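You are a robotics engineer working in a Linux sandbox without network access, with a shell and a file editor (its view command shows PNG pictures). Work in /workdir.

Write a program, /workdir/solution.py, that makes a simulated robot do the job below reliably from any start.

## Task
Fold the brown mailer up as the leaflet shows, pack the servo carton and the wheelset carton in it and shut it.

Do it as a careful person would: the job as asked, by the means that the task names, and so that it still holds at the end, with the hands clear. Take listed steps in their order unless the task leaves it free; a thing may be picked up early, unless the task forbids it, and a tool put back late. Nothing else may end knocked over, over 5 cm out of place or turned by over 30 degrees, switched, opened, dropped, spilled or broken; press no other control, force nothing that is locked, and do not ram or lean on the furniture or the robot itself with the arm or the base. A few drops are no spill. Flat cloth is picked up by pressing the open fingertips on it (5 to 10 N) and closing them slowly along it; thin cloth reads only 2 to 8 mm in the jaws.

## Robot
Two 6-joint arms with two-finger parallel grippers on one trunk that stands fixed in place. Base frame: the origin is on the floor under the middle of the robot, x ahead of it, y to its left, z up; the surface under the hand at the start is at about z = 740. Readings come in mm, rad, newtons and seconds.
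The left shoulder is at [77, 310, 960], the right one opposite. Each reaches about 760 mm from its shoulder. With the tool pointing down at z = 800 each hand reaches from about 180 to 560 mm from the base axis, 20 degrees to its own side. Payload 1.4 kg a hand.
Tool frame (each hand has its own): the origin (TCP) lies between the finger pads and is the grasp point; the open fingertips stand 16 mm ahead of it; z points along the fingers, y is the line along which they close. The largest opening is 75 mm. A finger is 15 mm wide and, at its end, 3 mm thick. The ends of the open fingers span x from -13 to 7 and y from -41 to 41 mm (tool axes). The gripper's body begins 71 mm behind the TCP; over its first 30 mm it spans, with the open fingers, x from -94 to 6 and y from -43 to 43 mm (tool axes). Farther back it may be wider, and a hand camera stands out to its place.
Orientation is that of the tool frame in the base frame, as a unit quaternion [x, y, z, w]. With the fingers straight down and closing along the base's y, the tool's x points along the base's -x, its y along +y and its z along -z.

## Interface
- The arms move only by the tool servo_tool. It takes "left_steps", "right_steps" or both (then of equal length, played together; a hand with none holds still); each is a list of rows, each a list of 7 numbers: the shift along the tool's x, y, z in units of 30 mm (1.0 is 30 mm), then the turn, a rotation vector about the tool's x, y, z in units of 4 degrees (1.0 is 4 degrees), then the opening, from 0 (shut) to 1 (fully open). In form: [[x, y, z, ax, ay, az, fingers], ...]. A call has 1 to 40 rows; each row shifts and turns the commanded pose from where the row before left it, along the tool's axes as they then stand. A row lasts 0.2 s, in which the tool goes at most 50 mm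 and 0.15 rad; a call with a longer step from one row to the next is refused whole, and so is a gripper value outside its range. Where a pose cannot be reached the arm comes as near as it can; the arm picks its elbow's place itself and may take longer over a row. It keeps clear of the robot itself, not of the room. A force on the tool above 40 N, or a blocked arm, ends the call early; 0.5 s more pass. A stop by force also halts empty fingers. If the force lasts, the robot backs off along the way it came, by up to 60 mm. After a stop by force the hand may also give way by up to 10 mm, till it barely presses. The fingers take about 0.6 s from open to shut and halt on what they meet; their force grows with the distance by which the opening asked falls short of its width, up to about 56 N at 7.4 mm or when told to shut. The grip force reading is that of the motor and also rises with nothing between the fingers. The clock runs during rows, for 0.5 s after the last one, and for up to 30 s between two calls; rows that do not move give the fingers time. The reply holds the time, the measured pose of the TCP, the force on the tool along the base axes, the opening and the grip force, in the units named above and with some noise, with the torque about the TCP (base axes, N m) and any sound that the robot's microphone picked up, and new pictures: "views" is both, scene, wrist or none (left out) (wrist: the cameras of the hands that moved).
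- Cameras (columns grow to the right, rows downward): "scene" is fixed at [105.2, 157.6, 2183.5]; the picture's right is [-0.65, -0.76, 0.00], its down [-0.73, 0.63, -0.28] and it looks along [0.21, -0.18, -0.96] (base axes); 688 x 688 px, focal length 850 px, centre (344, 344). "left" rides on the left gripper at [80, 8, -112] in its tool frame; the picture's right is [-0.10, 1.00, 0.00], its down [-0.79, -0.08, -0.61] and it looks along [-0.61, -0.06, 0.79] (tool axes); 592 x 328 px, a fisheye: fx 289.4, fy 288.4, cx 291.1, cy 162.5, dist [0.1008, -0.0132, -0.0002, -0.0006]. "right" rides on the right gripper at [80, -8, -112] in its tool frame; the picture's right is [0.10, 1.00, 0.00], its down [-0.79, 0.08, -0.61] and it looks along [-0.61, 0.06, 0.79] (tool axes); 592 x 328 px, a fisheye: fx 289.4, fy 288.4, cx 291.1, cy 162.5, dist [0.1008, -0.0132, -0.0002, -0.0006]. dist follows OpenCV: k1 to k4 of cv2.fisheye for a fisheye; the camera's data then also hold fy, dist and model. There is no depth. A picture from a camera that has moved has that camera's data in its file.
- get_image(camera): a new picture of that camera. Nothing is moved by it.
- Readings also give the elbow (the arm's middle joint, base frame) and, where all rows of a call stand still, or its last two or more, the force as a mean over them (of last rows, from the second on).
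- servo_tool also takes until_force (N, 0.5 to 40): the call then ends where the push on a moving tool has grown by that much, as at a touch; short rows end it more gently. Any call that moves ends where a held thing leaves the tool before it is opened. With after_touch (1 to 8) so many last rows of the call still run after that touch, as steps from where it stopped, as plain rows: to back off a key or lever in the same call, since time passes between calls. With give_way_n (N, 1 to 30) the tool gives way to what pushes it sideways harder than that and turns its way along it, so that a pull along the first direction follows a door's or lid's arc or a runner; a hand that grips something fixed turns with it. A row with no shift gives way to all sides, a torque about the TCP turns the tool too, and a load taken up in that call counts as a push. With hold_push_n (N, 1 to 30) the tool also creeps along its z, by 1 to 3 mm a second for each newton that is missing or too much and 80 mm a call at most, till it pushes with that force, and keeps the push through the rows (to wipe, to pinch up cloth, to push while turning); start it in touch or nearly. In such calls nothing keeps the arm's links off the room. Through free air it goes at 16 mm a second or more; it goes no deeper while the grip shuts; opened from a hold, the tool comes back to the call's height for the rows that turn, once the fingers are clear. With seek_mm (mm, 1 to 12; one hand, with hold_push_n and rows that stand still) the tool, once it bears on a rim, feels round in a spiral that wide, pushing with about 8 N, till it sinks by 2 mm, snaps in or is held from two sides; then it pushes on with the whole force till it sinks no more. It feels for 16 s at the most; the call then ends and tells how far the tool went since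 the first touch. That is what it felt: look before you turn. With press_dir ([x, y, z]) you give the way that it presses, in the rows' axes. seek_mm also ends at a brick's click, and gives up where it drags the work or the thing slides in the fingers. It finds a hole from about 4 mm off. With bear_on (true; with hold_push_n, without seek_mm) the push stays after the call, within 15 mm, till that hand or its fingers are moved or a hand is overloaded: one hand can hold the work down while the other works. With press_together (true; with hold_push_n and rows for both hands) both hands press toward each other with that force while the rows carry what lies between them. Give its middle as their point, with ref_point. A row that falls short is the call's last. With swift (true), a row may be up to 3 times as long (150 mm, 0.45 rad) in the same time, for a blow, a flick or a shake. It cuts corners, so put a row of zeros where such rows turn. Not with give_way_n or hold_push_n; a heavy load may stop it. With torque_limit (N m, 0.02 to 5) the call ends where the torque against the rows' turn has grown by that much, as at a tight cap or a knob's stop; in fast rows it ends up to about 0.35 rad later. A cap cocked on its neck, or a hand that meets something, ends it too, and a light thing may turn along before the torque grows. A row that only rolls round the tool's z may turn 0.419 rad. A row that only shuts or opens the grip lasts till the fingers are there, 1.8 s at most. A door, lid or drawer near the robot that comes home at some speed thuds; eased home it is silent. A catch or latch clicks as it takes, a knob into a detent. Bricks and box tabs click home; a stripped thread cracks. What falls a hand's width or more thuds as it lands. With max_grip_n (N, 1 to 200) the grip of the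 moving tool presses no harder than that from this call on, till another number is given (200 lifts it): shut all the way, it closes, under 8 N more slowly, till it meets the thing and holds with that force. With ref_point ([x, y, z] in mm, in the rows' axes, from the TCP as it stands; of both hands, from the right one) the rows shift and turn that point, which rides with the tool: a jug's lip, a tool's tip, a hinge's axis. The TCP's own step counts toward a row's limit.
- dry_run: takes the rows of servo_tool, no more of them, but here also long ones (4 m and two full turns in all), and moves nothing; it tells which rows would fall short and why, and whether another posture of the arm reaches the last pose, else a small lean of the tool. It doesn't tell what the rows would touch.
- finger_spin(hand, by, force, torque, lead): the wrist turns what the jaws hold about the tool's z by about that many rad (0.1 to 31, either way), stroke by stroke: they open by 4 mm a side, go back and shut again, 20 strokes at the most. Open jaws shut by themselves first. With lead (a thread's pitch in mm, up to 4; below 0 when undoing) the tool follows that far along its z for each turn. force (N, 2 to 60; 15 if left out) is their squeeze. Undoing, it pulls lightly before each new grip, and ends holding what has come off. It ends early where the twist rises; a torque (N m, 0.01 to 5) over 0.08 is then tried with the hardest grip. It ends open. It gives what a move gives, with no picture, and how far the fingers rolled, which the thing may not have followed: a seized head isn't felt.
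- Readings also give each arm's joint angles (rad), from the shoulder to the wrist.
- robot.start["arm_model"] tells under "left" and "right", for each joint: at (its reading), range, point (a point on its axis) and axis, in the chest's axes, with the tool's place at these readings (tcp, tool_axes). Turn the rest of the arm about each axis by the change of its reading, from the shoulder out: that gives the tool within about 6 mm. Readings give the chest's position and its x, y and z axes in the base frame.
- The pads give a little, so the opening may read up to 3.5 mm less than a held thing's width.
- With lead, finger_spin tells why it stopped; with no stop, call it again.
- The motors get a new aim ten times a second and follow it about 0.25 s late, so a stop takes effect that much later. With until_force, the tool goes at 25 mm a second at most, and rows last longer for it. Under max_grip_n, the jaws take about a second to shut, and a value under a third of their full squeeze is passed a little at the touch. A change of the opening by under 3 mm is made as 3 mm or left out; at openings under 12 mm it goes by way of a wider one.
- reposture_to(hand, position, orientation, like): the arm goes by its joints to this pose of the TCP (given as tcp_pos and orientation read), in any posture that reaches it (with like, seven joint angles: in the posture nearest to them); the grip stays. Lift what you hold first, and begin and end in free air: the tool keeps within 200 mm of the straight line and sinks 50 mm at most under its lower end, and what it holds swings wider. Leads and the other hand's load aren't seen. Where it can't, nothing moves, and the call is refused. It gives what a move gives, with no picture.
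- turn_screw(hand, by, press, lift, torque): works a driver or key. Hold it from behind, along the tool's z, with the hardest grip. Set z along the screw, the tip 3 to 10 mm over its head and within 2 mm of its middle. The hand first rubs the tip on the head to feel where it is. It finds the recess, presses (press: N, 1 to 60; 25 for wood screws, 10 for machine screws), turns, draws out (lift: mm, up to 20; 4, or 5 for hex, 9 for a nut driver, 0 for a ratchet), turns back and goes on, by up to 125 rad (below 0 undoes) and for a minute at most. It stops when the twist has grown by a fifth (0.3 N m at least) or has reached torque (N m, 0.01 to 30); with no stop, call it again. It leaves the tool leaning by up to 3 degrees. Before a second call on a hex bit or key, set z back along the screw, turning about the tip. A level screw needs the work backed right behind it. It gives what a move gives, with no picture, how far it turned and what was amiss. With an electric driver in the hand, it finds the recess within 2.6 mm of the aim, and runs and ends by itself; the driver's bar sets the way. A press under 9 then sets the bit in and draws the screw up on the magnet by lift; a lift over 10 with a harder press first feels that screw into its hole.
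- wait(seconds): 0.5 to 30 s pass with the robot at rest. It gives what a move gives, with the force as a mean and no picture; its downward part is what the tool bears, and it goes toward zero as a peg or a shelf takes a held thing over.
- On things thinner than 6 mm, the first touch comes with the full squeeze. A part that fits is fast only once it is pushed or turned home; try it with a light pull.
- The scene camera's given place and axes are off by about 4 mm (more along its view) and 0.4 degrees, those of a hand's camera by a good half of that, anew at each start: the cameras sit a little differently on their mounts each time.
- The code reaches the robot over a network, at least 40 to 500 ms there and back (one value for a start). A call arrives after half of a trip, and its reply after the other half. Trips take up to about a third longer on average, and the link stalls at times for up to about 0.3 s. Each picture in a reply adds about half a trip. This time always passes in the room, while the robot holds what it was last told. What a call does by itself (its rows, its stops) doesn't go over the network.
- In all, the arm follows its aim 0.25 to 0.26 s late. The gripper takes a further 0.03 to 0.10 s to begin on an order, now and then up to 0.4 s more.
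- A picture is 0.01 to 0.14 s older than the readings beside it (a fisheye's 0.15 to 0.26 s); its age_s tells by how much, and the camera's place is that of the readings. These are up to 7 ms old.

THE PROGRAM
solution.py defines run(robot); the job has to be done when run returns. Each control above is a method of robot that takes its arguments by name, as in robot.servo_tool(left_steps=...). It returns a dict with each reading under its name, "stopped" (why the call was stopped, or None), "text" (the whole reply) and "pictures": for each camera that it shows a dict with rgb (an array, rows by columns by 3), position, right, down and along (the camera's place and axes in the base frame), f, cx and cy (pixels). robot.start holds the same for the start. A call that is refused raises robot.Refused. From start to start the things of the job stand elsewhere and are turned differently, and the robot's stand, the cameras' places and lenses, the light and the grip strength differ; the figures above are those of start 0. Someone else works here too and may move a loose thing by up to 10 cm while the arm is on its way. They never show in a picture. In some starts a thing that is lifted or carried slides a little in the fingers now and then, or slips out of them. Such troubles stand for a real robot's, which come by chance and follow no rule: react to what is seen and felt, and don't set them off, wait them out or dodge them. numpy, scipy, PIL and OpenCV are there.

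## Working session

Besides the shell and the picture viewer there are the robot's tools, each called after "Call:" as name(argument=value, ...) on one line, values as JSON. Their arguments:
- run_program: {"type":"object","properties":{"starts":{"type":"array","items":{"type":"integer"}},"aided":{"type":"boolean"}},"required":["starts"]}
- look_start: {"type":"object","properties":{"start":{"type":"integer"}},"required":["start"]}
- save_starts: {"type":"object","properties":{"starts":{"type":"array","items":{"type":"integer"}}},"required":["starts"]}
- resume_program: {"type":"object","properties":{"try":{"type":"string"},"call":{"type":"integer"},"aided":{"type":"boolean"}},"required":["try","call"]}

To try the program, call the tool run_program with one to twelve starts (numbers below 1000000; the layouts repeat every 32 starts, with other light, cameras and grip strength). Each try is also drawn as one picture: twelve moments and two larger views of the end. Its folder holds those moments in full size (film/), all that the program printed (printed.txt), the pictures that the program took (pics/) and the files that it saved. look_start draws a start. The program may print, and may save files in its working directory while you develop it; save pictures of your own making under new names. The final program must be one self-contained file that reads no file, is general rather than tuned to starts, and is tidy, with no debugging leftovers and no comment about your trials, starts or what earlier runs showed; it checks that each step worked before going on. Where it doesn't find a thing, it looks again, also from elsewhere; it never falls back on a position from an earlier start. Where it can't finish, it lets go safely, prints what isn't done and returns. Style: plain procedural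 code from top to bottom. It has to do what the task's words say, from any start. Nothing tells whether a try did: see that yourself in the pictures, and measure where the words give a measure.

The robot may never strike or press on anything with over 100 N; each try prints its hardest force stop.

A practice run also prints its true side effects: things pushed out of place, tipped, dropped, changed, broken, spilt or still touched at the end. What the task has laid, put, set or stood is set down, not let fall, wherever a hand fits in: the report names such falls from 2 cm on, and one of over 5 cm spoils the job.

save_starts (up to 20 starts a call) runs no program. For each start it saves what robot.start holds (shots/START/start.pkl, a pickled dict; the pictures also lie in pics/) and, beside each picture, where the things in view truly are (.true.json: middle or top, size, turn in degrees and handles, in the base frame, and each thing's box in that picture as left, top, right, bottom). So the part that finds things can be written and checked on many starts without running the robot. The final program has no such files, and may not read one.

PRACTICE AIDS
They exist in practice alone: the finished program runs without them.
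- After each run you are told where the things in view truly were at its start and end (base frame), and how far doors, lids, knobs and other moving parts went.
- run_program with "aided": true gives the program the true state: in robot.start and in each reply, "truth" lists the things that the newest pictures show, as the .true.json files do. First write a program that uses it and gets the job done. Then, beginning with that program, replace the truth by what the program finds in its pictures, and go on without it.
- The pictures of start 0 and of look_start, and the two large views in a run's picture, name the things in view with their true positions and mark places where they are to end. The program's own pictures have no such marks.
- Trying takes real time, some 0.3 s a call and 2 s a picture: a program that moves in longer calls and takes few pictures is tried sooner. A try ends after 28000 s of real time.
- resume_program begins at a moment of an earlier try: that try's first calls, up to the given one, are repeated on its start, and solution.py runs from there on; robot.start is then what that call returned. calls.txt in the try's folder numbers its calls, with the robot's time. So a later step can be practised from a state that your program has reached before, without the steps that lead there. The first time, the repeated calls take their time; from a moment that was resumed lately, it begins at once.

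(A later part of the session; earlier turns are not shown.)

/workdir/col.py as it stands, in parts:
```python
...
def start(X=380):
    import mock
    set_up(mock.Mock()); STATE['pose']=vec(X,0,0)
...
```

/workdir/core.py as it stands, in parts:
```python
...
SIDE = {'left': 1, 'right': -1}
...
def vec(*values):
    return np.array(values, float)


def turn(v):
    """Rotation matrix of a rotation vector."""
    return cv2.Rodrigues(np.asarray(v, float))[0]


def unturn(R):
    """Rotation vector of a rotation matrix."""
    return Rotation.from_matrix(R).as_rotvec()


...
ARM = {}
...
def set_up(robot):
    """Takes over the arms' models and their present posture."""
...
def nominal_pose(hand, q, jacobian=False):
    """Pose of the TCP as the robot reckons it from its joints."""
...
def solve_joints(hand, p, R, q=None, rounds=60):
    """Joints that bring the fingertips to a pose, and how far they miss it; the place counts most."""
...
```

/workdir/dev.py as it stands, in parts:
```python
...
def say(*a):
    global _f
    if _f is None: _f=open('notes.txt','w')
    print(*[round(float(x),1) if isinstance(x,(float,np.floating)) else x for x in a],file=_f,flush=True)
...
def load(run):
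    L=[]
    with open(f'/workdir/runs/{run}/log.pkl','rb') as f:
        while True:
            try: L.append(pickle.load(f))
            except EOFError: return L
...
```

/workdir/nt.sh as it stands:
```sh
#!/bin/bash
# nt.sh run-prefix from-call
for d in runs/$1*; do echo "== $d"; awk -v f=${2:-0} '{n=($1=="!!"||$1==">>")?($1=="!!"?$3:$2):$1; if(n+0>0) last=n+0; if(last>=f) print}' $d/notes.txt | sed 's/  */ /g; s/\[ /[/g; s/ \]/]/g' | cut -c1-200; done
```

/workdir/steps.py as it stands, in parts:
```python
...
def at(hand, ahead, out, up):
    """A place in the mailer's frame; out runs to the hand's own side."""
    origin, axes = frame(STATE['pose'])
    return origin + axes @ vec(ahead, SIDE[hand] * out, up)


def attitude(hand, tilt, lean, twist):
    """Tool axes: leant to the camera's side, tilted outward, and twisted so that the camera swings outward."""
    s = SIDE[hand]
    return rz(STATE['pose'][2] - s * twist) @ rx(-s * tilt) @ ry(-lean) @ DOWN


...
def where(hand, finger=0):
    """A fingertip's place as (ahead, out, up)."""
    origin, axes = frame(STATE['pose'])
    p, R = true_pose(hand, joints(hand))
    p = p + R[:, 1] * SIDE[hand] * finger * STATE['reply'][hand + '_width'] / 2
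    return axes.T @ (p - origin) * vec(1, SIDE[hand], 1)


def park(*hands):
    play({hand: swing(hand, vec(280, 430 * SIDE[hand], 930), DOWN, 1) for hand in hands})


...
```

Call:
run_program(starts=[2,15], aided=true)

```text
start 2: the program ran to its end; ended at 195 s after 107 calls; force stops 2, the hardest at 40 N; side effects: swap box is still touched; picture: runs/022_start2/film.png
truly, at the start (base frame, mm): brown mailer middle [355.0, 48.0, 741.0], turned -126.0 degrees; servo carton middle [379.0, 344.0, 750.0], turned -70.0 degrees; brown mailer inside top [359.0, 45.0, 743.0], turned -126.0 degrees; wheelset carton middle [441.0, -266.0, 749.0], turned 87.0 degrees; brown mailer right back ear middle [360.0, -90.0, 741.0], turned to 0.0 degrees (shut 90.0, open 0.0); brown mailer right outer wall middle [284.0, -50.0, 741.0], turned to -0.0 degrees (shut 90.0, open 0.0); brown mailer right wall top middle [263.0, -79.0, 741.0], turned to 0.0 degrees (shut 90.0, open 0.0); brown mailer right inner wall middle [243.0, -108.0, 741.0], turned to 0.0 degrees (shut 90.0, open 0.0); brown mailer back wall middle [426.0, -3.0, 741.0], turned to -0.0 degrees (shut 90.0, open 0.0); brown mailer right lid wing middle [435.0, -135.0, 741.0], turned to 0.0 degrees (shut 90.0, open 0.0); brown mailer right front ear middle [223.0, 9.0, 741.0], turned to -0.0 degrees (shut 90.0, open 0.0); brown mailer lid middle [494.0, -53.0, 741.0], turned to -0.0 degrees (shut 90.0, open 0.0); brown mailer front wall middle [286.0, 98.0, 741.0], turned to 0.0 degrees (shut 90.0, open 0.0); brown mailer left back ear middle [488.0, 86.0, 741.0], turned to 0.0 degrees (shut 90.0, open 0.0); brown mailer tuck flap middle [560.0, -101.0, 741.0], turned to -0.0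 degrees (shut 90.0, open 0.0); brown mailer left outer wall middle [426.0, 146.0, 741.0], turned to -0.0 degrees (shut 90.0, open 0.0)
truly, at the end (base frame, mm): brown mailer middle [496.0, -31.0, 742.0], turned -95.0 degrees; servo carton middle [379.0, 344.0, 750.0], turned -70.0 degrees; brown mailer inside top [500.0, -31.0, 743.0], turned -95.0 degrees; wheelset carton middle [485.0, -293.0, 749.0], turned 25.0 degrees; brown mailer front wall middle [410.0, -23.0, 742.0], turned to 0.1 degrees (shut 90.0, open 0.0); brown mailer left front ear middle [422.0, 85.0, 742.0], turned to 0.0 degrees (shut 90.0, open 0.0); brown mailer left outer wall middle [508.0, 90.0, 742.0], turned to 0.0 degrees (shut 90.0, open 0.0); brown mailer right front ear middle [401.0, -131.0, 742.0], turned to 0.1 degrees (shut 90.0, open 0.0); brown mailer back wall middle [583.0, -39.0, 741.0], turned to -0.0 degrees (shut 90.0, open 0.0); brown mailer left wall top middle [511.0, 125.0, 742.0], turned to -0.0 degrees (shut 90.0, open 0.0); brown mailer right outer wall middle [485.0, -151.0, 741.0], turned to -0.0 degrees (shut 90.0, open 0.0); brown mailer left back ear middle [591.0, 70.0, 742.0], turned to 0.0 degrees (shut 90.0, open 0.0); brown mailer left inner wall middle [514.0, 160.0, 742.0], turned to 0.0 degrees (shut 90.0, open 0.0); brown mailer right wall top middle [482.0, -187.0, 742.0], turned to 0.1 degrees (shut 90.0, open 0.0); brown mailer right back ear middle [571.0, -147.0, 742.0], turned to 0.0 degrees (shut 90.0, open 0.0); brown mailer right inner wall middle [478.0, -222.0, 742.0], turned to 0.1 degrees (shut 90.0, open 0.0)
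truly, parts that move: brown mailer right back ear turns from 90 (shut) to 0 (open) degrees: 0 at the start, 0 to 0 on the way, 0 at the end; brown mailer right outer wall turns from 90 (shut) to 0 (open) degrees: -0 at the start, -0 to -0 on the way, -0 at the end; brown mailer right wall top turns from 90 (shut) to 0 (open) degrees: 0 at the start, 0 to 0.2 on the way, 0.1 at the end; brown mailer right inner wall turns from 90 (shut) to 0 (open) degrees: 0 at the start, 0 to 0.1 on the way, 0.1 at the end; brown mailer back wall turns from 90 (shut) to 0 (open) degrees: -0 at the start, -0 to -0 on the way, -0 at the end; brown mailer right lid wing turns from 90 (shut) to 0 (open) degrees: 0 at the start, 0 to 0 on the way, 0 at the end; brown mailer right front ear turns from 90 (shut) to 0 (open) degrees: -0 at the start, -0 to 0.1 on the way, 0.1 at the end; brown mailer lid turns from 90 (shut) to 0 (open) degrees: -0 at the start, -0 to -0 on the way, 0 at the end

start 15: the program ran to its end; ended at 182 s after 98 calls; force stops 0; side effects: none; picture: runs/022_start15/film.png
truly, at the start (base frame, mm): brown mailer middle [466.0, -48.0, 741.0], turned -102.0 degrees; servo carton middle [497.0, 254.0, 750.0], turned 159.0 degrees; brown mailer inside top [470.0, -49.0, 743.0], turned -102.0 degrees; wheelset carton middle [537.0, -374.0, 749.0], turned 172.0 degrees; brown mailer left front ear middle [407.0, 76.0, 741.0], turned to -0.0 degrees (shut 90.0, open 0.0); brown mailer front wall middle [382.0, -30.0, 741.0], turned to 0.0 degrees (shut 90.0, open 0.0); brown mailer left outer wall middle [492.0, 70.0, 741.0], turned to -0.0 degrees (shut 90.0, open 0.0); brown mailer left wall top middle [500.0, 105.0, 741.0], turned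 to 0.0 degrees (shut 90.0, open 0.0); brown mailer left inner wall middle [508.0, 139.0, 741.0], turned to 0.0 degrees (shut 90.0, open 0.0); brown mailer right front ear middle [360.0, -136.0, 741.0], turned to -0.0 degrees (shut 90.0, open 0.0); brown mailer left back ear middle [573.0, 40.0, 741.0], turned to 0.0 degrees (shut 90.0, open 0.0); brown mailer back wall middle [551.0, -67.0, 741.0], turned to -0.0 degrees (shut 90.0, open 0.0); brown mailer right outer wall middle [440.0, -167.0, 741.0], turned to -0.0 degrees (shut 90.0, open 0.0); brown mailer right inner wall middle [425.0, -236.0, 741.0], turned to 0.0 degrees (shut 90.0, open 0.0); brown mailer right wall top middle [433.0, -202.0, 741.0], turned to 0.0 degrees (shut 90.0, open 0.0); brown mailer right back ear middle [526.0, -173.0, 741.0], turned to 0.0 degrees (shut 90.0, open 0.0)
truly, at the end (base frame, mm): brown mailer middle [531.0, -31.0, 742.0], turned -92.0 degrees; servo carton middle [497.0, 254.0, 750.0], turned 159.0 degrees; brown mailer inside top [535.0, -31.0, 743.0], turned -92.0 degrees; wheelset carton middle [537.0, -374.0, 749.0], turned 172.0 degrees; brown mailer front wall middle [445.0, -28.0, 742.0], turned to -0.1 degrees (shut 90.0, open 0.0); brown mailer left front ear middle [450.0, 81.0, 742.0], turned to 0.0 degrees (shut 90.0, open 0.0); brown mailer left outer wall middle [536.0, 90.0, 742.0], turned to -0.0 degrees (shut 90.0, open 0.0); brown mailer back wall middle [618.0, -35.0, 742.0], turned to 0.0 degrees (shut 90.0, open 0.0); brown mailer right front ear middle [442.0, -137.0, 742.0], turned to 0.1 degrees (shut 90.0, open 0.0); brown mailer left wall top middle [537.0, 125.0, 742.0], turned to 0.0 degrees (shut 90.0, open 0.0); brown mailer left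 back ear middle [621.0, 74.0, 742.0], turned to 0.0 degrees (shut 90.0, open 0.0); brown mailer right outer wall middle [526.0, -152.0, 742.0], turned to -0.0 degrees (shut 90.0, open 0.0); brown mailer right back ear middle [612.0, -143.0, 742.0], turned to 0.0 degrees (shut 90.0, open 0.0); brown mailer left inner wall middle [539.0, 161.0, 742.0], turned to 0.0 degrees (shut 90.0, open 0.0); brown mailer right wall top middle [525.0, -188.0, 742.0], turned to 0.0 degrees (shut 90.0, open 0.0); brown mailer lid middle [703.0, -38.0, 742.0], turned to 0.0 degrees (shut 90.0, open 0.0)
truly, parts that move: brown mailer left front ear turns from 90 (shut) to 0 (open) degrees: -0 at the start, -0 to -0 on the way, 0 at the end; brown mailer front wall turns from 90 (shut) to 0 (open) degrees: 0 at the start, -0.2 to 0 on the way, -0.1 at the end; brown mailer left outer wall turns from 90 (shut) to 0 (open) degrees: -0 at the start, -0 to -0 on the way, -0 at the end; brown mailer left wall top turns from 90 (shut) to 0 (open) degrees: 0 at the start, 0 to 0 on the way, 0 at the end; brown mailer left inner wall turns from 90 (shut) to 0 (open) degrees: 0 at the start, 0 to 0 on the way, 0 at the end; brown mailer right front ear turns from 90 (shut) to 0 (open) degrees: -0 at the start, -0 to 0.1 on the way, 0.1 at the end; brown mailer left back ear turns from 90 (shut) to 0 (open) degrees: 0 at the start, 0 to 0 on the way, 0 at the end; brown mailer back wall turns from 90 (shut) to 0 (open) degrees: -0 at the start, -0 to 0.4 on the way, 0 at the end
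```

```bash
cd /workdir; ./nt.sh 022 22 | cut -c1-130
```

```text
== runs/022_start15
24 79 dragged [464. -19. -7.] 
27 83 down l [-19.2 86.3 1.5] F [1.1 -0.4 9.5] f [-0.3 0. -3.6]
27 83 down r [-9.2 87.5 2.9] F [-0.8 1. 8.5] f [0.1 0.1 -4.]
short [-2.7 -0.2 -0.] [-0.8 0.1 -0.]
30 86 dragged [466. -19. -3.] 
 >> 32 ['right hand out of reach, approached as far as the arm can: row 18 (row 18: the arm would meet the other arm; short by 7.0
 >> 33 ['right hand out of reach, approached as far as the arm can: row 2 (row 2: the arm would meet the other arm; short by 34.0 
 >> 34 ['right hand out of reach, approached as far as the arm can: row 1 (row 1: the arm would meet the other arm; short by 6.0 m
 >> 35 ['right hand out of reach, approached as far as the arm can: row 1 (row 1: the arm would meet the other arm; short by 16.0 
35 94 hold r [38.8 -20. 47.8] F [3. -1.6 1.1] f [1.9 -4.3 -23.9]
36 94 --- -10 0 6 3 100 [466. -19. -3.] 
39 99 edge l [-94.2 22.9 -1.6] F [-4.7 3.8 2.2] f [1.4 -0.3 1.1] [493. -24. -3.] 
40 100 up l [-78.9 16.3 16.9] F [-0.8 0.7 -3.6] f [-0.1 0.4 2.] [498. -25. -3.] 
41 102 held l [-74.5 13.1 26.9] F [-1.4 0.5 -2.6] f [0.7 0.2 -0.3] [498. -25. -3.] 
43 103 --- 0 0 6 3 100 [498. -25. -3.] 
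46 108 edge l [-94.1 21.8 -2.6] F [-7.6 5.2 2.3] f [2.4 0. 0.] [524. -32. -2.] 
 >> 47 ['left hand out of reach, approached as far as the arm can: row 2 (row 2: the arm would meet the other arm; short by 21.0 m
47 109 up l [-87.2 20.5 -0.1] F [-4.4 2.1 -2.3] f [0.1 0.8 7.1] [531. -33. -1.] BW=0.3 lid=0.3
48 111 held l [-86. 20.7 1.] F [-4.1 1.8 -2.4] f [-0. 0.7 7.3] [532. -33. -1.] BW=0.4 lid=0.4
50 112 --- 8 0 6 3 100 [529. -33. -1.] 
 >> 51 ['left hand out of reach, approached as far as the arm can: row 2 (row 2: the arm would meet the other arm; short by 18.0 m
 >> 53 ['left hand out of reach, approached as far as the arm can: row 3 (row 3: the arm would meet the other arm; short by 9.0 mm
53 116 edge l [-142.6 32.3 1.2] F [-8.9 5.1 10.9] f [2.7 0.8 26.4] [528. -31. -2.] 
 >> 54 ['left hand out of reach, approached as far as the arm can: row 1 (row 1: the arm would meet the other arm; short by 31.0 m
54 117 up l [-142.4 32.1 1.1] F [-6.6 1.9 11.4] f [0.9 0.7 46.9] [528. -31. -2.] 
55 119 held l [-142.4 32.1 1.1] F [-6.3 2.3 12.1] f [0.9 0.7 46.9] [528. -31. -2.] 
57 121 --- -20 0 6 3 100 [521. -32. -1.] 
60 126 edge l [-161.9 29.6 -3.7] F [-13. 4.7 23.2] f [17.3 4.5 -26.1] [507. -31. -1.] 
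61 127 up l [-160.4 30.1 -2.6] F [-9.3 0.6 8.5] f [14.5 4.3 -15.5] [507. -31. -1.] 
62 129 held l [-159.6 29.9 -1.7] F [-9. 0.8 6.7] f [14.2 4.2 -14.5] [507. -31. -1.] 
64 130 --- -10 0 10 8 100 [507. -31. -1.] 
67 136 edge l [-149.7 29.1 -5.3] F [-10.4 -0.4 27.7] f [13.8 3.6 -20.9] [507. -31. -1.] 
68 137 up l [-145.6 28.5 -2.5] F [-4.3 -0.1 -2.] f [12.3 3.8 -8.4] [507. -31. -1.] 
69 139 held l [-98.6 19.1 1.4] F [-1.9 1.7 0.6] f [2.9 4.3 -0.] [523. -31. -2.] 
71 141 --- 0 0 10 8 100 [517. -31. -2.] 
74 146 edge l [-165.6 17.8 -5.3] F [-10.5 -4.4 27.8] f [12.5 3.9 -8.2] [517. -31. -2.] 
75 147 up l [-148.1 18.1 -3.9] F [-1.1 -8.2 4.5] f [8.9 4.2 9.3] [521. -31. -2.] 
76 150 held l [-138. 18.5 -3.1] F [-1.3 -6.4 5.9] f [6.9 4.4 11.2] [531. -31. -2.] 
78 151 --- -20 0 10 8 100 [531. -31. -2.] 
81 157 edge l [-161.4 18.5 -5.] F [-15. -0.6 29.5] f [21. 4.6 -29.8] [531. -31. -2.] 
82 158 up l [-112.2 23.1 4.2] F [-2.6 3.8 0.5] f [6.5 3.5 -2.4] [531. -31. -2.] 
83 160 held l [-103.8 22.7 7.] F [-2.3 3.2 1.4] f [5. 3.6 -2.8] [531. -31. -2.] 
85 162 --- -10 20 6 3 100 [531. -31. -2.] 
88 167 edge l [-158.1 20.9 -3.3] F [-13.2 7.9 27.8] f [6.3 4.4 3.7] [531. -31. -2.] 
89 168 up l [-156.5 20.9 -1.7] F [-8.3 1.4 10.2] f [4. 6.5 14.3] [531. -31. -2.] 
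90 170 held l [-156.2 21.2 -1.6] F [-8.1 1.6 7.9] f [3.9 6.5 14.5] [531. -31. -2.] 
92 171 --- -10 0 6 3 20 [531. -31. -2.] 
95 176 edge l [-149.4 19.2 -4.9] F [-7.8 -0.3 22.7] f [9.1 4.6 -14.5] [531. -31. -2.] 
96 178 up l [-148.2 19.5 -3.5] F [-7.8 -0.9 6.2] f [7.2 4.9 -5.1] [531. -31. -2.] 
97 180 held l [-148.8 19.5 -3.7] F [-7.8 0.1 6.7] f [7.2 4.9 -4.4] [531. -31. -2.] 
== runs/022_start2
24 79 dragged [392. 2. -18.] 
27 83 down l [-29.6 82.7 1.] F [-0.4 -0. 8.4] f [-0.8 0.6 -2.3]
27 83 down r [-0.8 89.9 3.3] F [0.2 1.6 10.8] f [0.5 -0.5 -5.3]
short [-5.1 1.2 -0.] [-5.1 -0.5 0.]
short [-2.8 2.8 -0.] [-4.1 1.3 0.]
32 88 dragged [406. -16. -6.] 
35 92 down l [-20.2 85.9 2.7] F [0.8 -0.1 10.1] f [0.1 0.2 -4.]
35 92 down r [-8.3 89.4 2.6] F [0.7 1.8 10.5] f [0.3 -0.5 -5.5]
short [-2.9 -3.2 0.] [7.2 -3.6 0.]
short [-1.1 0.1 -0.] [-0.5 -1.6 0.]
39 96 dragged [410. -17. -4.] 
44 105 hold r [32.6 -23.8 0.3] F [0. 0.4 17.7] f [-0. 0.8 -13.1]
45 105 --- -10 0 6 3 100 [410. -17. -4.] 
48 110 edge l [-114.1 28.9 -1.] F [-8.2 3.4 5.6] f [5. -0.6 -1.8] [410. -17. -4.] 
49 111 up l [-112.3 29.2 5.4] F [-6.2 0.5 -3.9] f [4.2 -0.3 4.6] [410. -17. -4.] FW=5.1
50 114 held l [-112.3 29.2 8.4] F [-5.9 0.5 -6.2] f [4.7 -0.5 3.2] [410. -17. -4.] FW=7.6
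52 115 --- 0 0 6 3 100 [410. -17. -4.] 
 >> 55 ['left hand out of reach, approached as far as the arm can: row 5 (row 5: the arm would meet the other arm; short by 10.0 m
55 120 edge l [-113.8 27.5 0.6] F [-7.5 3.3 5.6] f [5.3 -0.4 -2.] [410. -17. -4.] 
 >> 56 ['left hand out of reach, approached as far as the arm can: row 1 (row 1: the arm would meet the other arm; short by 42.0 m
56 120 up l [-113.8 27.6 -0.1] F [-7.4 3.1 5.7] f [4.4 0. 7.3] [410. -17. -4.] 
57 123 held l [-113.8 27.6 -0.1] F [-7.6 3.3 6.7] f [4.4 0. 7.3] [410. -17. -4.] 
59 124 --- 8 0 6 3 100 [410. -17. -4.] 
62 129 edge l [-114.4 26.3 2.4] F [-7. 0. 23.3] f [5.1 0.1 -8.4] [410. -17. -4.] 
 >> 63 ['left hand out of reach, approached as far as the arm can: row 1 (row 1: the arm would meet the other arm; short by 24.0 m
63 130 up l [-114.2 26.6 1.6] F [-5.3 -0.9 18.5] f [4.5 0.1 1.] [410. -17. -4.] 
64 132 held l [-113.9 26.9 2.4] F [-4.2 -2. 18.3] f [4.6 0. 1.1] [410. -17. -4.] 
66 133 --- -20 0 6 3 100 [410. -17. -4.] 
!! stopped 69 stopped in row 4 (left hand): the force on the tool passed its limit at 40 
69 138 edge l [-115.7 28.3 1.] F [-1.8 -1. 4.2] f [0. 0. 0.] [410. -17. -4.] 
70 139 up l [-90.8 31.5 10.1] F [1.9 -2.3 -1.4] f [-0.2 -1.4 3.1] [418. -16. -6.] 
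71 142 held l [-88.7 28.3 11.7] F [0.9 -1.3 -1.7] f [-0.6 -1. 3.4] [418. -16. -6.] 
73 143 --- -10 0 10 8 100 [418. -16. -6.] 
76 149 edge l [-131. 32.3 -2.1] F [-14.9 3.1 16.7] f [12. -0.4 -9.7] [418. -16. -6.] 
77 150 up l [-57.7 11.8 21.5] F [-0.1 0.2 -1.9] f [-1.3 0.1 8.1] [440. -19. -7.] 
78 152 held l [-54.5 11.5 25.2] F [-1.3 -0.4 -2.2] f [-1.2 -0.1 6.4] [440. -19. -7.] 
80 154 --- 0 0 10 8 100 [440. -19. -7.] 
83 160 edge l [-97.1 24.8 -1.3] F [-8.6 2.6 8.3] f [7.2 -0.6 -6.2] [456. -24. -7.] 
 >> 84 ['left hand out of reach, approached as far as the arm can: row 1 (row 1: the arm would meet the other arm; short by 25.0 m
84 160 up l [-93. 23.5 -2.5] F [-11.7 4.8 9.9] f [4.7 0.2 7.] [460. -25. -6.] 
85 163 held l [-93. 23.5 -3.1] F [-11.6 3.7 9.6] f [4.7 0.2 7.] [460. -25. -6.] 
87 164 --- -20 0 10 8 100 [460. -25. -6.] 
!! stopped 90 stopped in row 4 (left hand): the force on the tool passed its limit at 40 
90 170 edge l [-115.3 30.3 -0.1] F [-1. -1.1 5.4] f [0. 0. 0.] [460. -25. -6.] 
91 171 up l [-72.4 25.2 18.7] F [0.8 -0.9 -1.9] f [0.4 -0.8 4.4] [476. -26. -7.] FW=0.4
92 173 held l [-66.7 19.6 23.1] F [-0.5 -1. -2.2] f [-0.6 -0. 4.4] [476. -26. -7.] FW=0.4
94 175 --- -10 20 6 3 100 [476. -26. -7.] FW=0.4
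97 180 edge l [-128.8 31.3 -0.6] F [-13.2 3.1 13.9] f [8.4 -1.2 -7.3] [476. -26. -7.] FW=0.4
 >> 98 ['left hand out of reach, approached as far as the arm can: row 1 (row 1: the arm would meet the other arm; short by 15.0 m
98 181 up l [-127.8 30.6 -0.1] F [-12.1 3.5 12.1] f [6.1 0.8 5.1] [476. -26. -7.] FW=0.4
99 183 held l [-95.7 24.3 0.2] F [-6.7 3.2 1.5] f [-1.4 3.1 13.1] [496. -31. -5.] 
101 184 --- -10 0 6 3 20 [496. -31. -5.] 
104 189 edge l [-131.1 29.2 -3.5] F [-12.2 1. 24.5] f [8.7 0.5 -10.8] [496. -31. -5.] 
 >> 105 ['left hand out of reach, approached as far as the arm can: row 5 (row 5: the arm would meet the other arm; short by 4.0 m
105 191 up l [-130. 28.6 -2.2] F [-8.2 -3. 11.3] f [7.6 0.7 -2.8] [496. -31. -5.] 
106 194 held l [-129.6 29.2 -2.2] F [-7.5 -2.5 10.4] f [7.4 0.6 -2.3] [496. -31. -5.] 
```

```bash
cd /workdir; cat > solution.py <<'E'
import sys; sys.path.insert(0,'/workdir')
from steps import *
import pickle,time
def run(robot):
    set_up(robot); park('left','right'); STATE['pose']=vec(400,0,0)
    rng=np.random.default_rng(int(abs(robot.start['left_tcp_pos'][0])*10)); data=[]; t0=time.time()
    def rows(hand,qs,grip):
        P=[nominal_pose(hand,q) for q in [ARM[hand]['aim']]+qs]
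        return [np.r_[a[1].T@(b[0]-a[0])/30,np.degrees(unturn(a[1].T@b[1]))/4,grip].tolist() for a,b in zip(P,P[1:])]
    while len(data)<350 and time.time()-t0<420:
        Q={}; G={}; ok=True
        mover=rng.choice(['left','right']); c=vec(rng.uniform(-60,60),rng.uniform(-60,60),40)
        for h in SIDE:
            tw=rng.uniform(-60,110); amount=rng.uniform(0,1)**1.5*65; dirn=np.radians(rng.uniform(-110,110))
            R=turn(np.radians(amount)*vec(-SIDE[h]*np.cos(dirn),np.sin(dirn),0))@attitude(h,0,0,tw)
            p=at('left',*c)+rng.uniform(-1,1,3)*[110,10,50]; G[h]=float(rng.choice([0,0,.5,1]))
            d=vec(rng.uniform(-.8,.8),SIDE[h],rng.uniform(0,.3)); d/=np.linalg.norm(d)
            ps=[p+d*s for s in np.linspace(230,-50,36)] if h==mover else [p]*36
            q=None; qs=[]
            for k,x in enumerate(ps):
                if h==mover or k==0: q,m=solve_joints(h,x,R,q)
                if m>.5 or nominal_pose(h,q,True)[3][4][0]<215: ok=False; break
                qs.append(q)
            if not ok: break
            Q[h]=[ARM[h]['aim']+(qs[0]-ARM[h]['aim'])*k/4 for k in range(1,5)]+qs
        if not ok: continue
        try: r=robot.dry_run(**{h+'_steps':rows(h,Q[h],G[h]) for h in SIDE})
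        except robot.Refused as e: say('refused',e); continue
        data.append((Q,G,mover,r['text']))
        if len(data)<4: say(r)
    pickle.dump((data,{h:ARM[h] for h in SIDE}),open('dry.pkl','wb')); say(len(data),time.time()-t0)
E
```

```text
(no output)
```

Call:
run_program(starts=[2,15])

```text
start 2: the program ran to its end; ended at 67 s after 351 calls; force stops 0; side effects: none; picture: runs/023_start2/film.png
truly, at the start (base frame, mm): brown mailer middle [355.0, 48.0, 741.0], turned -126.0 degrees; servo carton middle [379.0, 344.0, 750.0], turned -70.0 degrees; brown mailer inside top [359.0, 45.0, 743.0], turned -126.0 degrees; wheelset carton middle [441.0, -266.0, 749.0], turned 87.0 degrees; brown mailer right back ear middle [360.0, -90.0, 741.0], turned to 0.0 degrees (shut 90.0, open 0.0); brown mailer right outer wall middle [284.0, -50.0, 741.0], turned to -0.0 degrees (shut 90.0, open 0.0); brown mailer right wall top middle [263.0, -79.0, 741.0], turned to 0.0 degrees (shut 90.0, open 0.0); brown mailer right inner wall middle [243.0, -108.0, 741.0], turned to 0.0 degrees (shut 90.0, open 0.0); brown mailer back wall middle [426.0, -3.0, 741.0], turned to -0.0 degrees (shut 90.0, open 0.0); brown mailer right lid wing middle [435.0, -135.0, 741.0], turned to 0.0 degrees (shut 90.0, open 0.0); brown mailer right front ear middle [223.0, 9.0, 741.0], turned to -0.0 degrees (shut 90.0, open 0.0); brown mailer lid middle [494.0, -53.0, 741.0], turned to -0.0 degrees (shut 90.0, open 0.0); brown mailer front wall middle [286.0, 98.0, 741.0], turned to 0.0 degrees (shut 90.0, open 0.0); brown mailer left back ear middle [488.0, 86.0, 741.0], turned to 0.0 degrees (shut 90.0, open 0.0); brown mailer tuck flap middle [560.0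, -101.0, 741.0], turned to -0.0 degrees (shut 90.0, open 0.0); brown mailer left outer wall middle [426.0, 146.0, 741.0], turned to -0.0 degrees (shut 90.0, open 0.0)
truly, at the end (base frame, mm): brown mailer middle [355.0, 48.0, 741.0], turned -126.0 degrees; servo carton middle [379.0, 344.0, 750.0], turned -70.0 degrees; brown mailer inside top [359.0, 45.0, 743.0], turned -126.0 degrees; wheelset carton middle [441.0, -266.0, 749.0], turned 87.0 degrees; brown mailer left front ear middle [350.0, 186.0, 741.0], turned to -0.0 degrees (shut 90.0, open 0.0); brown mailer left inner wall middle [468.0, 203.0, 741.0], turned to 0.0 degrees (shut 90.0, open 0.0); brown mailer left wall top middle [447.0, 175.0, 741.0], turned to 0.0 degrees (shut 90.0, open 0.0); brown mailer left outer wall middle [426.0, 146.0, 741.0], turned to -0.0 degrees (shut 90.0, open 0.0); brown mailer front wall middle [286.0, 98.0, 741.0], turned to 0.0 degrees (shut 90.0, open 0.0); brown mailer right inner wall middle [243.0, -108.0, 741.0], turned to 0.0 degrees (shut 90.0, open 0.0); brown mailer right lid wing middle [435.0, -135.0, 741.0], turned to 0.0 degrees (shut 90.0, open 0.0); brown mailer right back ear middle [360.0, -90.0, 741.0], turned to 0.0 degrees (shut 90.0, open 0.0); brown mailer right wall top middle [263.0, -79.0, 741.0], turned to 0.0 degrees (shut 90.0, open 0.0); brown mailer right outer wall middle [284.0, -50.0, 741.0], turned to -0.0 degrees (shut 90.0, open 0.0); brown mailer left back ear middle [488.0, 86.0, 741.0], turned to 0.0 degrees (shut 90.0, open 0.0)
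truly, parts that move: brown mailer right back ear turns from 90 (shut) to 0 (open) degrees: 0 at the start, 0 to 0 on the way, 0 at the end; brown mailer right outer wall turns from 90 (shut) to 0 (open) degrees: -0 at the start, -0 to -0 on the way, -0 at the end; brown mailer right wall top turns from 90 (shut) to 0 (open) degrees: 0 at the start, 0 to 0 on the way, 0 at the end; brown mailer right inner wall turns from 90 (shut) to 0 (open) degrees: 0 at the start, 0 to 0 on the way, 0 at the end; brown mailer back wall turns from 90 (shut) to 0 (open) degrees: -0 at the start, -0 to -0 on the way, -0 at the end; brown mailer right lid wing turns from 90 (shut) to 0 (open) degrees: 0 at the start, 0 to 0 on the way, 0 at the end; brown mailer right front ear turns from 90 (shut) to 0 (open) degrees: -0 at the start, -0 to -0 on the way, -0 at the end; brown mailer lid turns from 90 (shut) to 0 (open) degrees: -0 at the start, -0 to -0 on the way, -0 at the end

start 15: the program ran to its end; ended at 45 s after 351 calls; force stops 0; side effects: none; picture: runs/023_start15/film.png
truly, at the start (base frame, mm): brown mailer middle [466.0, -48.0, 741.0], turned -102.0 degrees; servo carton middle [497.0, 254.0, 750.0], turned 159.0 degrees; brown mailer inside top [470.0, -49.0, 743.0], turned -102.0 degrees; wheelset carton middle [537.0, -374.0, 749.0], turned 172.0 degrees; brown mailer left front ear middle [407.0, 76.0, 741.0], turned to -0.0 degrees (shut 90.0, open 0.0); brown mailer front wall middle [382.0, -30.0, 741.0], turned to 0.0 degrees (shut 90.0, open 0.0); brown mailer left outer wall middle [492.0, 70.0, 741.0], turned to -0.0 degrees (shut 90.0, open 0.0); brown mailer left wall top middle [500.0, 105.0, 741.0], turned to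 0.0 degrees (shut 90.0, open 0.0); brown mailer left inner wall middle [508.0, 139.0, 741.0], turned to 0.0 degrees (shut 90.0, open 0.0); brown mailer right front ear middle [360.0, -136.0, 741.0], turned to -0.0 degrees (shut 90.0, open 0.0); brown mailer left back ear middle [573.0, 40.0, 741.0], turned to 0.0 degrees (shut 90.0, open 0.0); brown mailer back wall middle [551.0, -67.0, 741.0], turned to -0.0 degrees (shut 90.0, open 0.0); brown mailer right outer wall middle [440.0, -167.0, 741.0], turned to -0.0 degrees (shut 90.0, open 0.0); brown mailer right inner wall middle [425.0, -236.0, 741.0], turned to 0.0 degrees (shut 90.0, open 0.0); brown mailer right wall top middle [433.0, -202.0, 741.0], turned to 0.0 degrees (shut 90.0, open 0.0); brown mailer right back ear middle [526.0, -173.0, 741.0], turned to 0.0 degrees (shut 90.0, open 0.0)
truly, at the end (base frame, mm): brown mailer middle [466.0, -48.0, 741.0], turned -102.0 degrees; servo carton middle [497.0, 254.0, 750.0], turned 159.0 degrees; brown mailer inside top [470.0, -49.0, 743.0], turned -102.0 degrees; wheelset carton middle [537.0, -374.0, 749.0], turned 172.0 degrees; brown mailer right inner wall middle [425.0, -236.0, 741.0], turned to 0.0 degrees (shut 90.0, open 0.0); brown mailer right wall top middle [433.0, -202.0, 741.0], turned to 0.0 degrees (shut 90.0, open 0.0); brown mailer right front ear middle [360.0, -136.0, 741.0], turned to -0.0 degrees (shut 90.0, open 0.0); brown mailer right outer wall middle [440.0, -167.0, 741.0], turned to -0.0 degrees (shut 90.0, open 0.0); brown mailer right back ear middle [526.0, -173.0, 741.0], turned to 0.0 degrees (shut 90.0, open 0.0); brown mailer left inner wall middle [508.0, 139.0, 741.0], turned to 0.0 degrees (shut 90.0, open 0.0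); brown mailer left front ear middle [407.0, 76.0, 741.0], turned to -0.0 degrees (shut 90.0, open 0.0); brown mailer left wall top middle [500.0, 105.0, 741.0], turned to 0.0 degrees (shut 90.0, open 0.0)
truly, parts that move: brown mailer left front ear turns from 90 (shut) to 0 (open) degrees: -0 at the start, -0 to -0 on the way, -0 at the end; brown mailer front wall turns from 90 (shut) to 0 (open) degrees: 0 at the start, 0 to 0 on the way, 0 at the end; brown mailer left outer wall turns from 90 (shut) to 0 (open) degrees: -0 at the start, -0 to -0 on the way, -0 at the end; brown mailer left wall top turns from 90 (shut) to 0 (open) degrees: 0 at the start, 0 to 0 on the way, 0 at the end; brown mailer left inner wall turns from 90 (shut) to 0 (open) degrees: 0 at the start, 0 to 0 on the way, 0 at the end; brown mailer right front ear turns from 90 (shut) to 0 (open) degrees: -0 at the start, -0 to -0 on the way, -0 at the end; brown mailer left back ear turns from 90 (shut) to 0 (open) degrees: 0 at the start, 0 to 0 on the way, 0 at the end; brown mailer back wall turns from 90 (shut) to 0 (open) degrees: -0 at the start, -0 to -0 on the way, -0 at the end
```

```bash
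cd /workdir; cat runs/023_start2/notes.txt | cut -c1-700; python3 - <<'E'
import pickle,re,collections
c=collections.Counter()
for s in (2,15):
    D,A=pickle.load(open(f'runs/023_start{s}/dry.pkl','rb'))
    for Q,G,m,t in D:
        c[re.sub(r'[\d.\-]+','#',t)[:150]]+=1
for k,v in c.most_common(8): print(v,repr(k))
print(A['left']['points'],A['left']['axes'],A['left']['tcp'],A['left']['at'])
E
python3 -c "import torch" ; python3 -c "import jax"; python3 -c "import numba"; nproc
```

```text
{'stopped': None, 'text': 'right hand would fall short: row 38, 39, 40 (row 38: the arm would meet the other arm; short by 4.0 mm and 0.0 rad; another posture of the arm reaches the last pose)', 'right hand would fall short': 'row 38, 39, 40 (row 38: the arm would meet the other arm; short by 4.0 mm and 0.0 rad; another posture of the arm reaches the last pose)', 'pictures': {}}
{'stopped': None, 'text': 'right hand would fall short: row 19, 20, 21, 22, 23, 24, 25, 26, 27, 28, 29, 30, 31, 32, 33, 34, 35, 36, 37, 38, 39, 40 (row 19: the arm would meet the other arm; short by 7.0 mm and 0.0 rad; no clear posture reaches the last pose from here; it does with the tool turned by [-0.017, 0.524, -0.035] rad about the base axes)', 'right hand would fall short': 'row 19, 20, 21, 22, 23, 24, 25, 26, 27, 28, 29, 30, 31, 32, 33, 34, 35, 36, 37, 38, 39, 40 (row 19: the arm would meet the other arm; short by 7.0 mm and 0.0 rad; no clear posture reaches the last pose from here; it does with the tool turned by [-0.017, 0.524, -0.035] rad about the base axes)', 'pictures': {}}
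{'stopped': None, 'text': "left hand would fall short: row 4, 5, 6, 7, 8, 9, 10, 11, 12, 13, 14, 15, 16, 17, 18, 19, 20, 21, 22, 23, 24, 25, 26, 27, 28, 29, 30, 31, 32, 33, 34, 35, 36, 37, 38, 39, 40 (row 4: the arm would meet the robot's body; short by 49.0 mm and 0.035 rad; no clear posture reaches the last pose from here; it does with the tool turned by [-0.209, 0.157, -0.035] rad about the base axes)", 'left hand would fall short': "row 4, 5, 6, 7, 8, 9, 10, 11, 12, 13, 14, 15, 16, 17, 18, 19, 20, 21, 22, 23, 24, 25, 26, 27, 28, 29, 30, 31, 32, 33, 34, 35, 36, 37, 38, 39, 40 (row 4: the arm would meet the robot's body; short by 49.0 mm and 0.035 rad; no clear posture reaches the last pos
350 143.2
120 'every row is in reach'
19 'right hand would fall short: row #, #, #, #, #, #, #, #, #, #, #, #, #, #, # (row #: the arm would meet the other arm; short by # mm and # rad; anothe'
16 'right hand would fall short: row #, #, #, #, #, #, #, #, #, #, #, #, #, #, #, #, # (row #: the arm would meet the other arm; short by # mm and # rad; '
16 'left hand would fall short: row #, #, #, #, #, #, #, #, #, #, #, #, #, #, #, #, #, #, #, #, #, #, #, # (row #: the arm would meet the other arm; short'
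15 'right hand would fall short: row #, #, #, #, #, #, #, #, #, #, #, #, #, # (row #: the arm would meet the other arm; short by # mm and # rad; another p'
14 'left hand would fall short: row #, #, #, #, #, #, #, #, #, #, #, #, #, #, #, # (row #: the arm would meet the other arm; short by # mm and # rad; anot'
14 'left hand would fall short: row #, #, #, #, #, #, #, #, #, #, #, #, #, # (row #: the arm would meet the other arm; short by # mm and # rad; another po'
13 'left hand would fall short: row #, #, #, #, #, #, #, #, #, #, #, #, #, #, #, #, #, #, #, # (row #: the arm would meet the other arm; short by # mm and'
[[  60.   300.   919.1]
 [  76.7  289.1  960. ]
 [ 148.3  242.4 1209.8]
 [ 359.1  104.9 1192.5]
 [ 392.3   83.2 1118.6]
 [ 359.1  104.5 1083.2]] [[ 0.          0.         -1.        ]
 [ 0.54636538  0.83754693  0.        ]
 [ 0.54636538  0.83754693  0.        ]
 [ 0.54636538  0.83754693  0.        ]
 [ 0.83751467 -0.54640957  0.00240004]
 [ 0.00239991  0.00809971  0.99996432]] [314.8 104.  952.3] [0.57805 0.32969 1.55003 1.2596  1.56277 0.56688]
2Traceback (most recent call last):
  File "<string>", line 1, in <module>
    import torch
ModuleNotFoundError: No module named 'torch'
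Traceback (most recent call last):
  File "<string>", line 1, in <module>
    import jax
ModuleNotFoundError: No module named 'jax'
Traceback (most recent call last):
  File "<string>", line 1, in <module>
    import numba
ModuleNotFoundError: No module named 'numba'
```

```bash
cd /workdir; cat > selfc.py <<'E'
"""Capsule model of the robot's own arm-to-arm check (offline design aid)."""
import numpy as np, core, os
from core import *
def frames(hand,q):
    p,R,a,P=nominal_pose(hand,q,True); s=SIDE[hand]; M=np.diag([1,s,1.])
    def fr(x,z): y=np.cross(z,x); return np.c_[x,y,z]@M
    f=P[3]-P[2]; f-=a[3]*(f@a[3]); f/=np.linalg.norm(f)
    c5=P[4]+a[4]*((P[5]-P[4])@a[4])
    return np.array([np.c_[R@M,p],np.c_[fr(-a[4],-a[5]),c5],np.c_[fr(-a[4],np.cross(a[3],-a[4])*-1),P[3]],np.c_[fr(np.cross(a[3],f),f),P[3]]])
# frame, finger sign, a, b, r
INIT=[(0,1,(0,3,10),(0,8,-30),18),(0,-1,(0,-3,10),(0,-8,-30),18),(0,1,(-10,8,-20),(-75,15,-60),22),(0,-1,(-10,-8,-20),(-75,-15,-60),22),
(0,0,(-80,-35,-85),(-80,35,-85),25),(0,0,(-10,-35,-85),(-10,35,-85),25),(0,0,(-80,30,-85),(-10,30,-85),25),(0,0,(-80,-30,-85),(-10,-30,-85),25),
(0,0,(-44,0,-100),(-44,0,-130),42),(0,0,(85,-20,-118),(85,30,-118),28),(0,0,(0,0,-125),(80,5,-120),22),
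(1,0,(0,0,0),(0,0,45),40),(2,0,(-35,0,70),(35,0,70),40),(2,0,(0,-30,0),(0,30,0),42),(2,0,(0,0,0),(-40,0,70),35),(3,0,(0,0,0),(-50,0,-220),38)]
FR=np.array([c[0] for c in INIT]); FS=np.array([c[1] for c in INIT]); X0=np.array([[*c[2],*c[3],c[4]] for c in INIT],float)
X=np.load('/workdir/caps.npy') if os.path.exists('/workdir/caps.npy') else X0
NAMES='fo fi fo2 fi2 back front s+ s- motor cam mount l5 j5 j4 l4 fore'.split()
def caps(F,g,X):
    F=F[:,FR]; off=np.zeros((len(F),len(X),3)); off[...,1]=FS*37.5*g[:,None]
    e=lambda P:np.einsum('ncij,ncj->nci',F[...,:3],P+off)+F[...,3]
    return e(X[:,:3]),e(X[:,3:6])
def seg(a0,a1,b0,b1):
    u,v,w=a1-a0,b1-b0,a0-b0; d=lambda x,y:(x*y).sum(-1)
    A,B,C,D,E=d(u,u)+1e-6,d(u,v),d(v,v)+1e-6,d(u,w),d(v,w)
    s=np.clip((B*E-C*D)/(A*C-B*B+1e-6),0,1); t=np.clip((B*s+E)/C,0,1); s=np.clip((B*t-D)/A,0,1)
    return np.linalg.norm(w+s[...,None]*u-t[...,None]*v,axis=-1)
def gaps(FL,gl,FRt,gr,X):
    a0,a1=caps(FL,gl,X); b0,b1=caps(FRt,gr,X)
    return seg(a0[:,:,None],a1[:,:,None],b0[:,None],b1[:,None])-X[:,6,None]-X[:,6]
def gap(ql,gl,qr,gr):
    G=gaps(frames('left',ql)[None],vec(gl),frames('right',qr)[None],vec(gr),X)[0]; i,j=np.unravel_index(G.argmin(),G.shape)
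    return G.min(),NAMES[i]+'/'+NAMES[j]
E
cat > fitc.py <<'E'
import pickle,re,glob,selfc
from selfc import *
from scipy.optimize import least_squares
S=[]
for f in glob.glob('runs/*/dry.pkl'):
    D,A=pickle.load(open(f,'rb')); ARM.update(A)
    for Q,G,m,t in D:
        r=re.findall(r'\(row (\d+): ([^;]*); short by ([\d.]+)',t)
        def add(x,kind):
            k=min(int(x),38); q={h:Q[h][k]+(Q[h][k+1]-Q[h][k])*(x-k) for h in SIDE}
            S.append((frames('left',q['left']),G['left'],frames('right',q['right']),G['right'],kind))
        if not r:
            for x in (27,31,35,39): add(x,1)
        elif len(r)==1 and 'other arm' in r[0][1] and int(r[0][0])>6 and float(r[0][2])<13: add(int(r[0][0])-1-float(r[0][2])/8,0)
FL,gl,FR_,gr,kind=map(np.array,zip(*S)); print(len(S),(kind==0).sum())
print(np.round([np.linalg.solve(FL[0,2,:,:3],FL[0,1,:,3]-FL[0,2,:,3]),np.linalg.solve(FL[0,0,:,:3],FL[0,1,:,3]-FL[0,0,:,3]),np.linalg.solve(FL[0,1,:,:3],FL[0,0,:,3]-FL[0,1,:,3])]))
test=np.arange(len(S))%6==0
def res(x,T,m):
    G=gaps(FL[m],gl[m],FR_[m],gr[m],x.reshape(-1,7)).reshape(m.sum(),-1); lo=G.min(1)
    d=lo-T*np.log(np.exp(-(G-lo[:,None])/T).sum(1))
    return np.where(kind[m]==0,d,np.minimum(d,0))
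x=X0.ravel().copy()
r=res(x,.1,kind==0); print('init',np.percentile(r,[5,25,50,75,95]).round())
for T,m in ((4,~test),(2,~test),(.5,~test),(.3,test|~test)):
    x=least_squares(lambda x:np.r_[res(x,T,m),(x-X0.ravel())*.12],x,loss='soft_l1',f_scale=3,max_nfev=12).x
    print(T,np.percentile(res(x,.1,(kind==0)&~test),[2,10,50,90,98]).round(1),np.percentile(res(x,.1,(kind==0)&test),[2,10,50,90,98]).round(1),flush=True)
np.save('caps.npy',x.reshape(-1,7))
for n,c in zip(NAMES,x.reshape(-1,7)): print(n,c.round().astype(int).tolist())
E
time python3 fitc.py
```

```text
993 513
[[  -0.   -0.   74.]
 [ -44.    0. -166.]
 [  30.   32.  166.]]
init [-49. -39. -26.  -7.  16.]
4 [-6.5 -1.9  2.2  9.3 17.5] [-5.8 -2.6  2.2  9.2 14.4]
2 [-2.9 -1.2  0.8  4.6 11.3] [-5.5 -2.5  0.2  5.3  9.5]
0.5 [-2.8 -1.7  0.1  3.7  8.8] [-7.1 -4.1 -0.4  4.5  7.1]
0.3 [-2.7 -1.7  0.1  3.8  9.7] [-4.4 -2.1 -0.3  4.1  5.9]
fo [-14, 12, 18, 32, 4, -78, 1]
fi [-22, -17, 37, 38, -39, -69, 1]
fo2 [-7, 3, -21, -176, 34, -54, 1]
fi2 [-21, -23, -15, -114, -73, -60, 2]
back [-107, -132, -75, -97, 127, -93, 1]
front [6, -108, -88, -23, 42, -87, 1]
s+ [-90, 35, -77, -6, 35, -74, 1]
s- [-142, -59, -135, -23, -33, -88, 1]
motor [-40, -4, -88, -40, 4, -129, 1]
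cam [58, -17, -149, 127, 29, -113, 1]
mount [-21, -19, -131, 144, 14, -97, 1]
l5 [24, -37, -25, 11, -21, 38, 2]
j5 [-65, 4, 80, 104, -25, 76, 3]
j4 [-53, -14, -40, -6, 38, -37, 7]
l4 [4, -27, -28, -104, -15, 60, 8]
fore [6, -37, 30, -59, 2, -217, 2]
real	2m41.626s
user	2m21.286s
sys	0m21.373s
```

```bash
cd /workdir; rm caps.npy; python3 - <<'E'
s=open('fitc.py').read()
s=s.replace("add(int(r[0][0])-1-float(r[0][2])/8,0)","x=int(r[0][0])-1-float(r[0][2])/8; add(x,0); add(max(x-2.5,3),2)")
s=s.replace("for x in (27,31,35,39)","for x in (31,39)")
s=s.replace("return np.where(kind[m]==0,d,np.minimum(d,0))","return np.where(kind[m]==0,d,np.minimum(d-(kind[m]==2)*5,0))")
s=s.replace("x=X0.ravel().copy()","X0[:,6]-=6; x=X0.ravel().copy(); lo=np.full(X0.shape,-1e3); lo[:,6]=10; W=np.full(X0.shape,.25); W[:,6]=.5")
s=s.replace("(x-X0.ravel())*.12],x,","(x-X0.ravel())*W.ravel()],x,bounds=(lo.ravel(),1e3),")
s=s.replace("test=np.arange(len(S))%6==0","test=np.arange(len(S))//2%6==0")
s=s.replace("((4,~test),(2,~test),(.5,~test),(.3,test|~test))","((2,~test),(.5,~test),(.3,test|~test))")
open('fitc.py','w').write(s)
E
time python3 fitc.py
```

```text
1266 513
[[  -0.   -0.   74.]
 [ -44.    0. -166.]
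 [  30.   32.  166.]]
init [-37. -27. -14.   5.  28.]
2 [-20.2 -11.2   0.1  16.5  35.7] [-19.3 -11.3   0.2  11.   22.3]
0.5 [-16.7 -10.3   0.   16.6  37.2] [-18.2  -9.8   0.3  13.3  22.4]
0.3 [-15.9 -10.   -0.1  16.9  36.4] [-17.5  -8.8   0.2  13.2  22.1]
fo [5, -4, -21, 5, -4, -21, 11]
fi [5, -9, -3, 5, -9, -3, 11]
fo2 [-58, -10, -46, -62, -16, -48, 13]
fi2 [-27, 13, -81, -27, 13, -81, 13]
back [-76, -34, -106, -45, 26, -102, 15]
front [-29, -28, -117, -45, 25, -99, 17]
s+ [-71, 26, -89, -18, 19, -101, 17]
s- [-58, -10, -104, -27, -23, -125, 17]
motor [-20, 18, -124, -7, 19, -115, 27]
cam [55, 19, -133, 55, 19, -133, 16]
mount [3, 25, -143, 64, 17, -132, 14]
l5 [-1, -7, 7, 55, -6, 9, 36]
j5 [-59, 8, 72, 35, -8, 67, 32]
j4 [-3, -20, 6, -2, -2, 1, 40]
l4 [-4, 2, -3, -59, -11, 62, 35]
fore [-3, 7, 0, -51, 13, -220, 30]
real	2m28.942s
user	2m12.210s
sys	0m17.093s
```

```bash
cd /workdir; cat > fitc.py <<'E'
import pickle,re,glob,selfc,sys
from selfc import *
S=[]
for f in sorted(glob.glob('runs/*/dry.pkl')):
    D,A=pickle.load(open(f,'rb')); ARM.update(A)
    for Q,G,m,t in D:
        r=re.findall(r'\(row (\d+): ([^;]*); short by ([\d.]+)',t)
        def add(x,kind):
            k=min(int(x),38); q={h:Q[h][k]+(Q[h][k+1]-Q[h][k])*(x-k) for h in SIDE}
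            S.append((frames('left',q['left']),G['left'],frames('right',q['right']),G['right'],kind,m=='left',float(r[0][2]) if r else 0))
        if not r:
            for x in (31,39): add(x,1)
        elif len(r)==1 and 'other arm' in r[0][1] and int(r[0][0])>6 and float(r[0][2])<13: x=int(r[0][0])-1-float(r[0][2])/8; add(x,0); add(max(x-2.5,3),2)
FL,gl,FR_,gr,kind,mv,sh=map(np.array,zip(*S))
if __name__=='__main__':
    X=np.load('caps.npy'); b=kind==0
    print(np.unique(sh[b],return_counts=True))
    G=gaps(FL[b],gl[b],FR_[b],gr[b],X).reshape(b.sum(),-1); d=G.min(1); i,j=np.unravel_index(G.argmin(1),(len(X),)*2)
    for nm,m in (('mover L',mv[b]),('mover R',~mv[b]),('g00',(gl+gr)[b]==0),('g>1',(gl+gr)[b]>1)): print(nm,m.sum(),np.percentile(d[m],[5,25,50,75,95]).round())
    import collections
    for (a,c),n in collections.Counter(zip(np.minimum(FR[i],FR[j]),np.maximum(FR[i],FR[j]))).most_common(): m=(np.minimum(FR[i],FR[j])==a)&(np.maximum(FR[i],FR[j])==c); print(a,c,n,np.percentile(d[m],[5,25,50,75,95]).round())
    # nearest points of bare skeletons
    for k in np.argsort(-d)[:8]:
        L,R=FL[b][k,0],FR_[b][k,0]; print(round(d[k]),NAMES[i[k]],NAMES[j[k]],'Rtcp in L',np.linalg.solve(L[:,:3],R[:,3]-L[:,3]).round(),'Ltcp in R',np.linalg.solve(R[:,:3],L[:,3]-R[:,3]).round(),gl[b][k],gr[b][k],mv[b][k])
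E
python3 fitc.py; python3 sheet.py 022_start2 45 45 s 1
```

```text
(array([ 3.,  4.,  5.,  6.,  7.,  8.,  9., 10., 11., 12.]), array([47, 52, 51, 69, 58, 52, 67, 69, 42,  6]))
mover L 256 [-13.  -5.  -0.   5.  21.]
mover R 257 [-14.  -4.   1.   6.  25.]
g00 139 [-12.  -3.   0.   6.  22.]
g>1 100 [-15.  -6.  -2.   5.  17.]
1 2 167 [-9. -4. -0.  3. 10.]
0 0 151 [-17.  -9.  -2.   3.  17.]
0 2 74 [-7. -0.  7. 19. 35.]
2 2 67 [-8. -4. -1.  2. 11.]
0 1 36 [-6. -0.  7. 28. 45.]
1 1 15 [-22.  -9.  -1.   2.   9.]
2 3 2 [-15. -14. -14. -14. -14.]
1 3 1 [30. 30. 30. 30. 30.]
59 j5 back Rtcp in L [-187.   -1.  -57.] Ltcp in R [-160.   36.  106.] 0.0 0.5 False
47 mount l5 Rtcp in L [63.  6. 51.] Ltcp in R [-26.  75.  13.] 0.0 0.0 False
45 back l5 Rtcp in L [-198.  -95.   70.] Ltcp in R [-197.   31. -115.] 0.5 0.0 True
45 front l5 Rtcp in L [119.  30.  61.] Ltcp in R [ -17. -114.  -75.] 0.0 0.0 True
45 mount l5 Rtcp in L [182. -80.  42.] Ltcp in R [-145.  141.  -24.] 0.5 0.0 False
45 fo2 l5 Rtcp in L [ -0. -72. 108.] Ltcp in R [ -37. -118.  -39.] 0.0 1.0 True
41 fi2 l5 Rtcp in L [ -60. -144.  113.] Ltcp in R [-178.   17.  -71.] 1.0 0.5 False
38 fo2 l5 Rtcp in L [-41.  17. 134.] Ltcp in R [ -50. -114.  -67.] 0.5 0.0 True
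```

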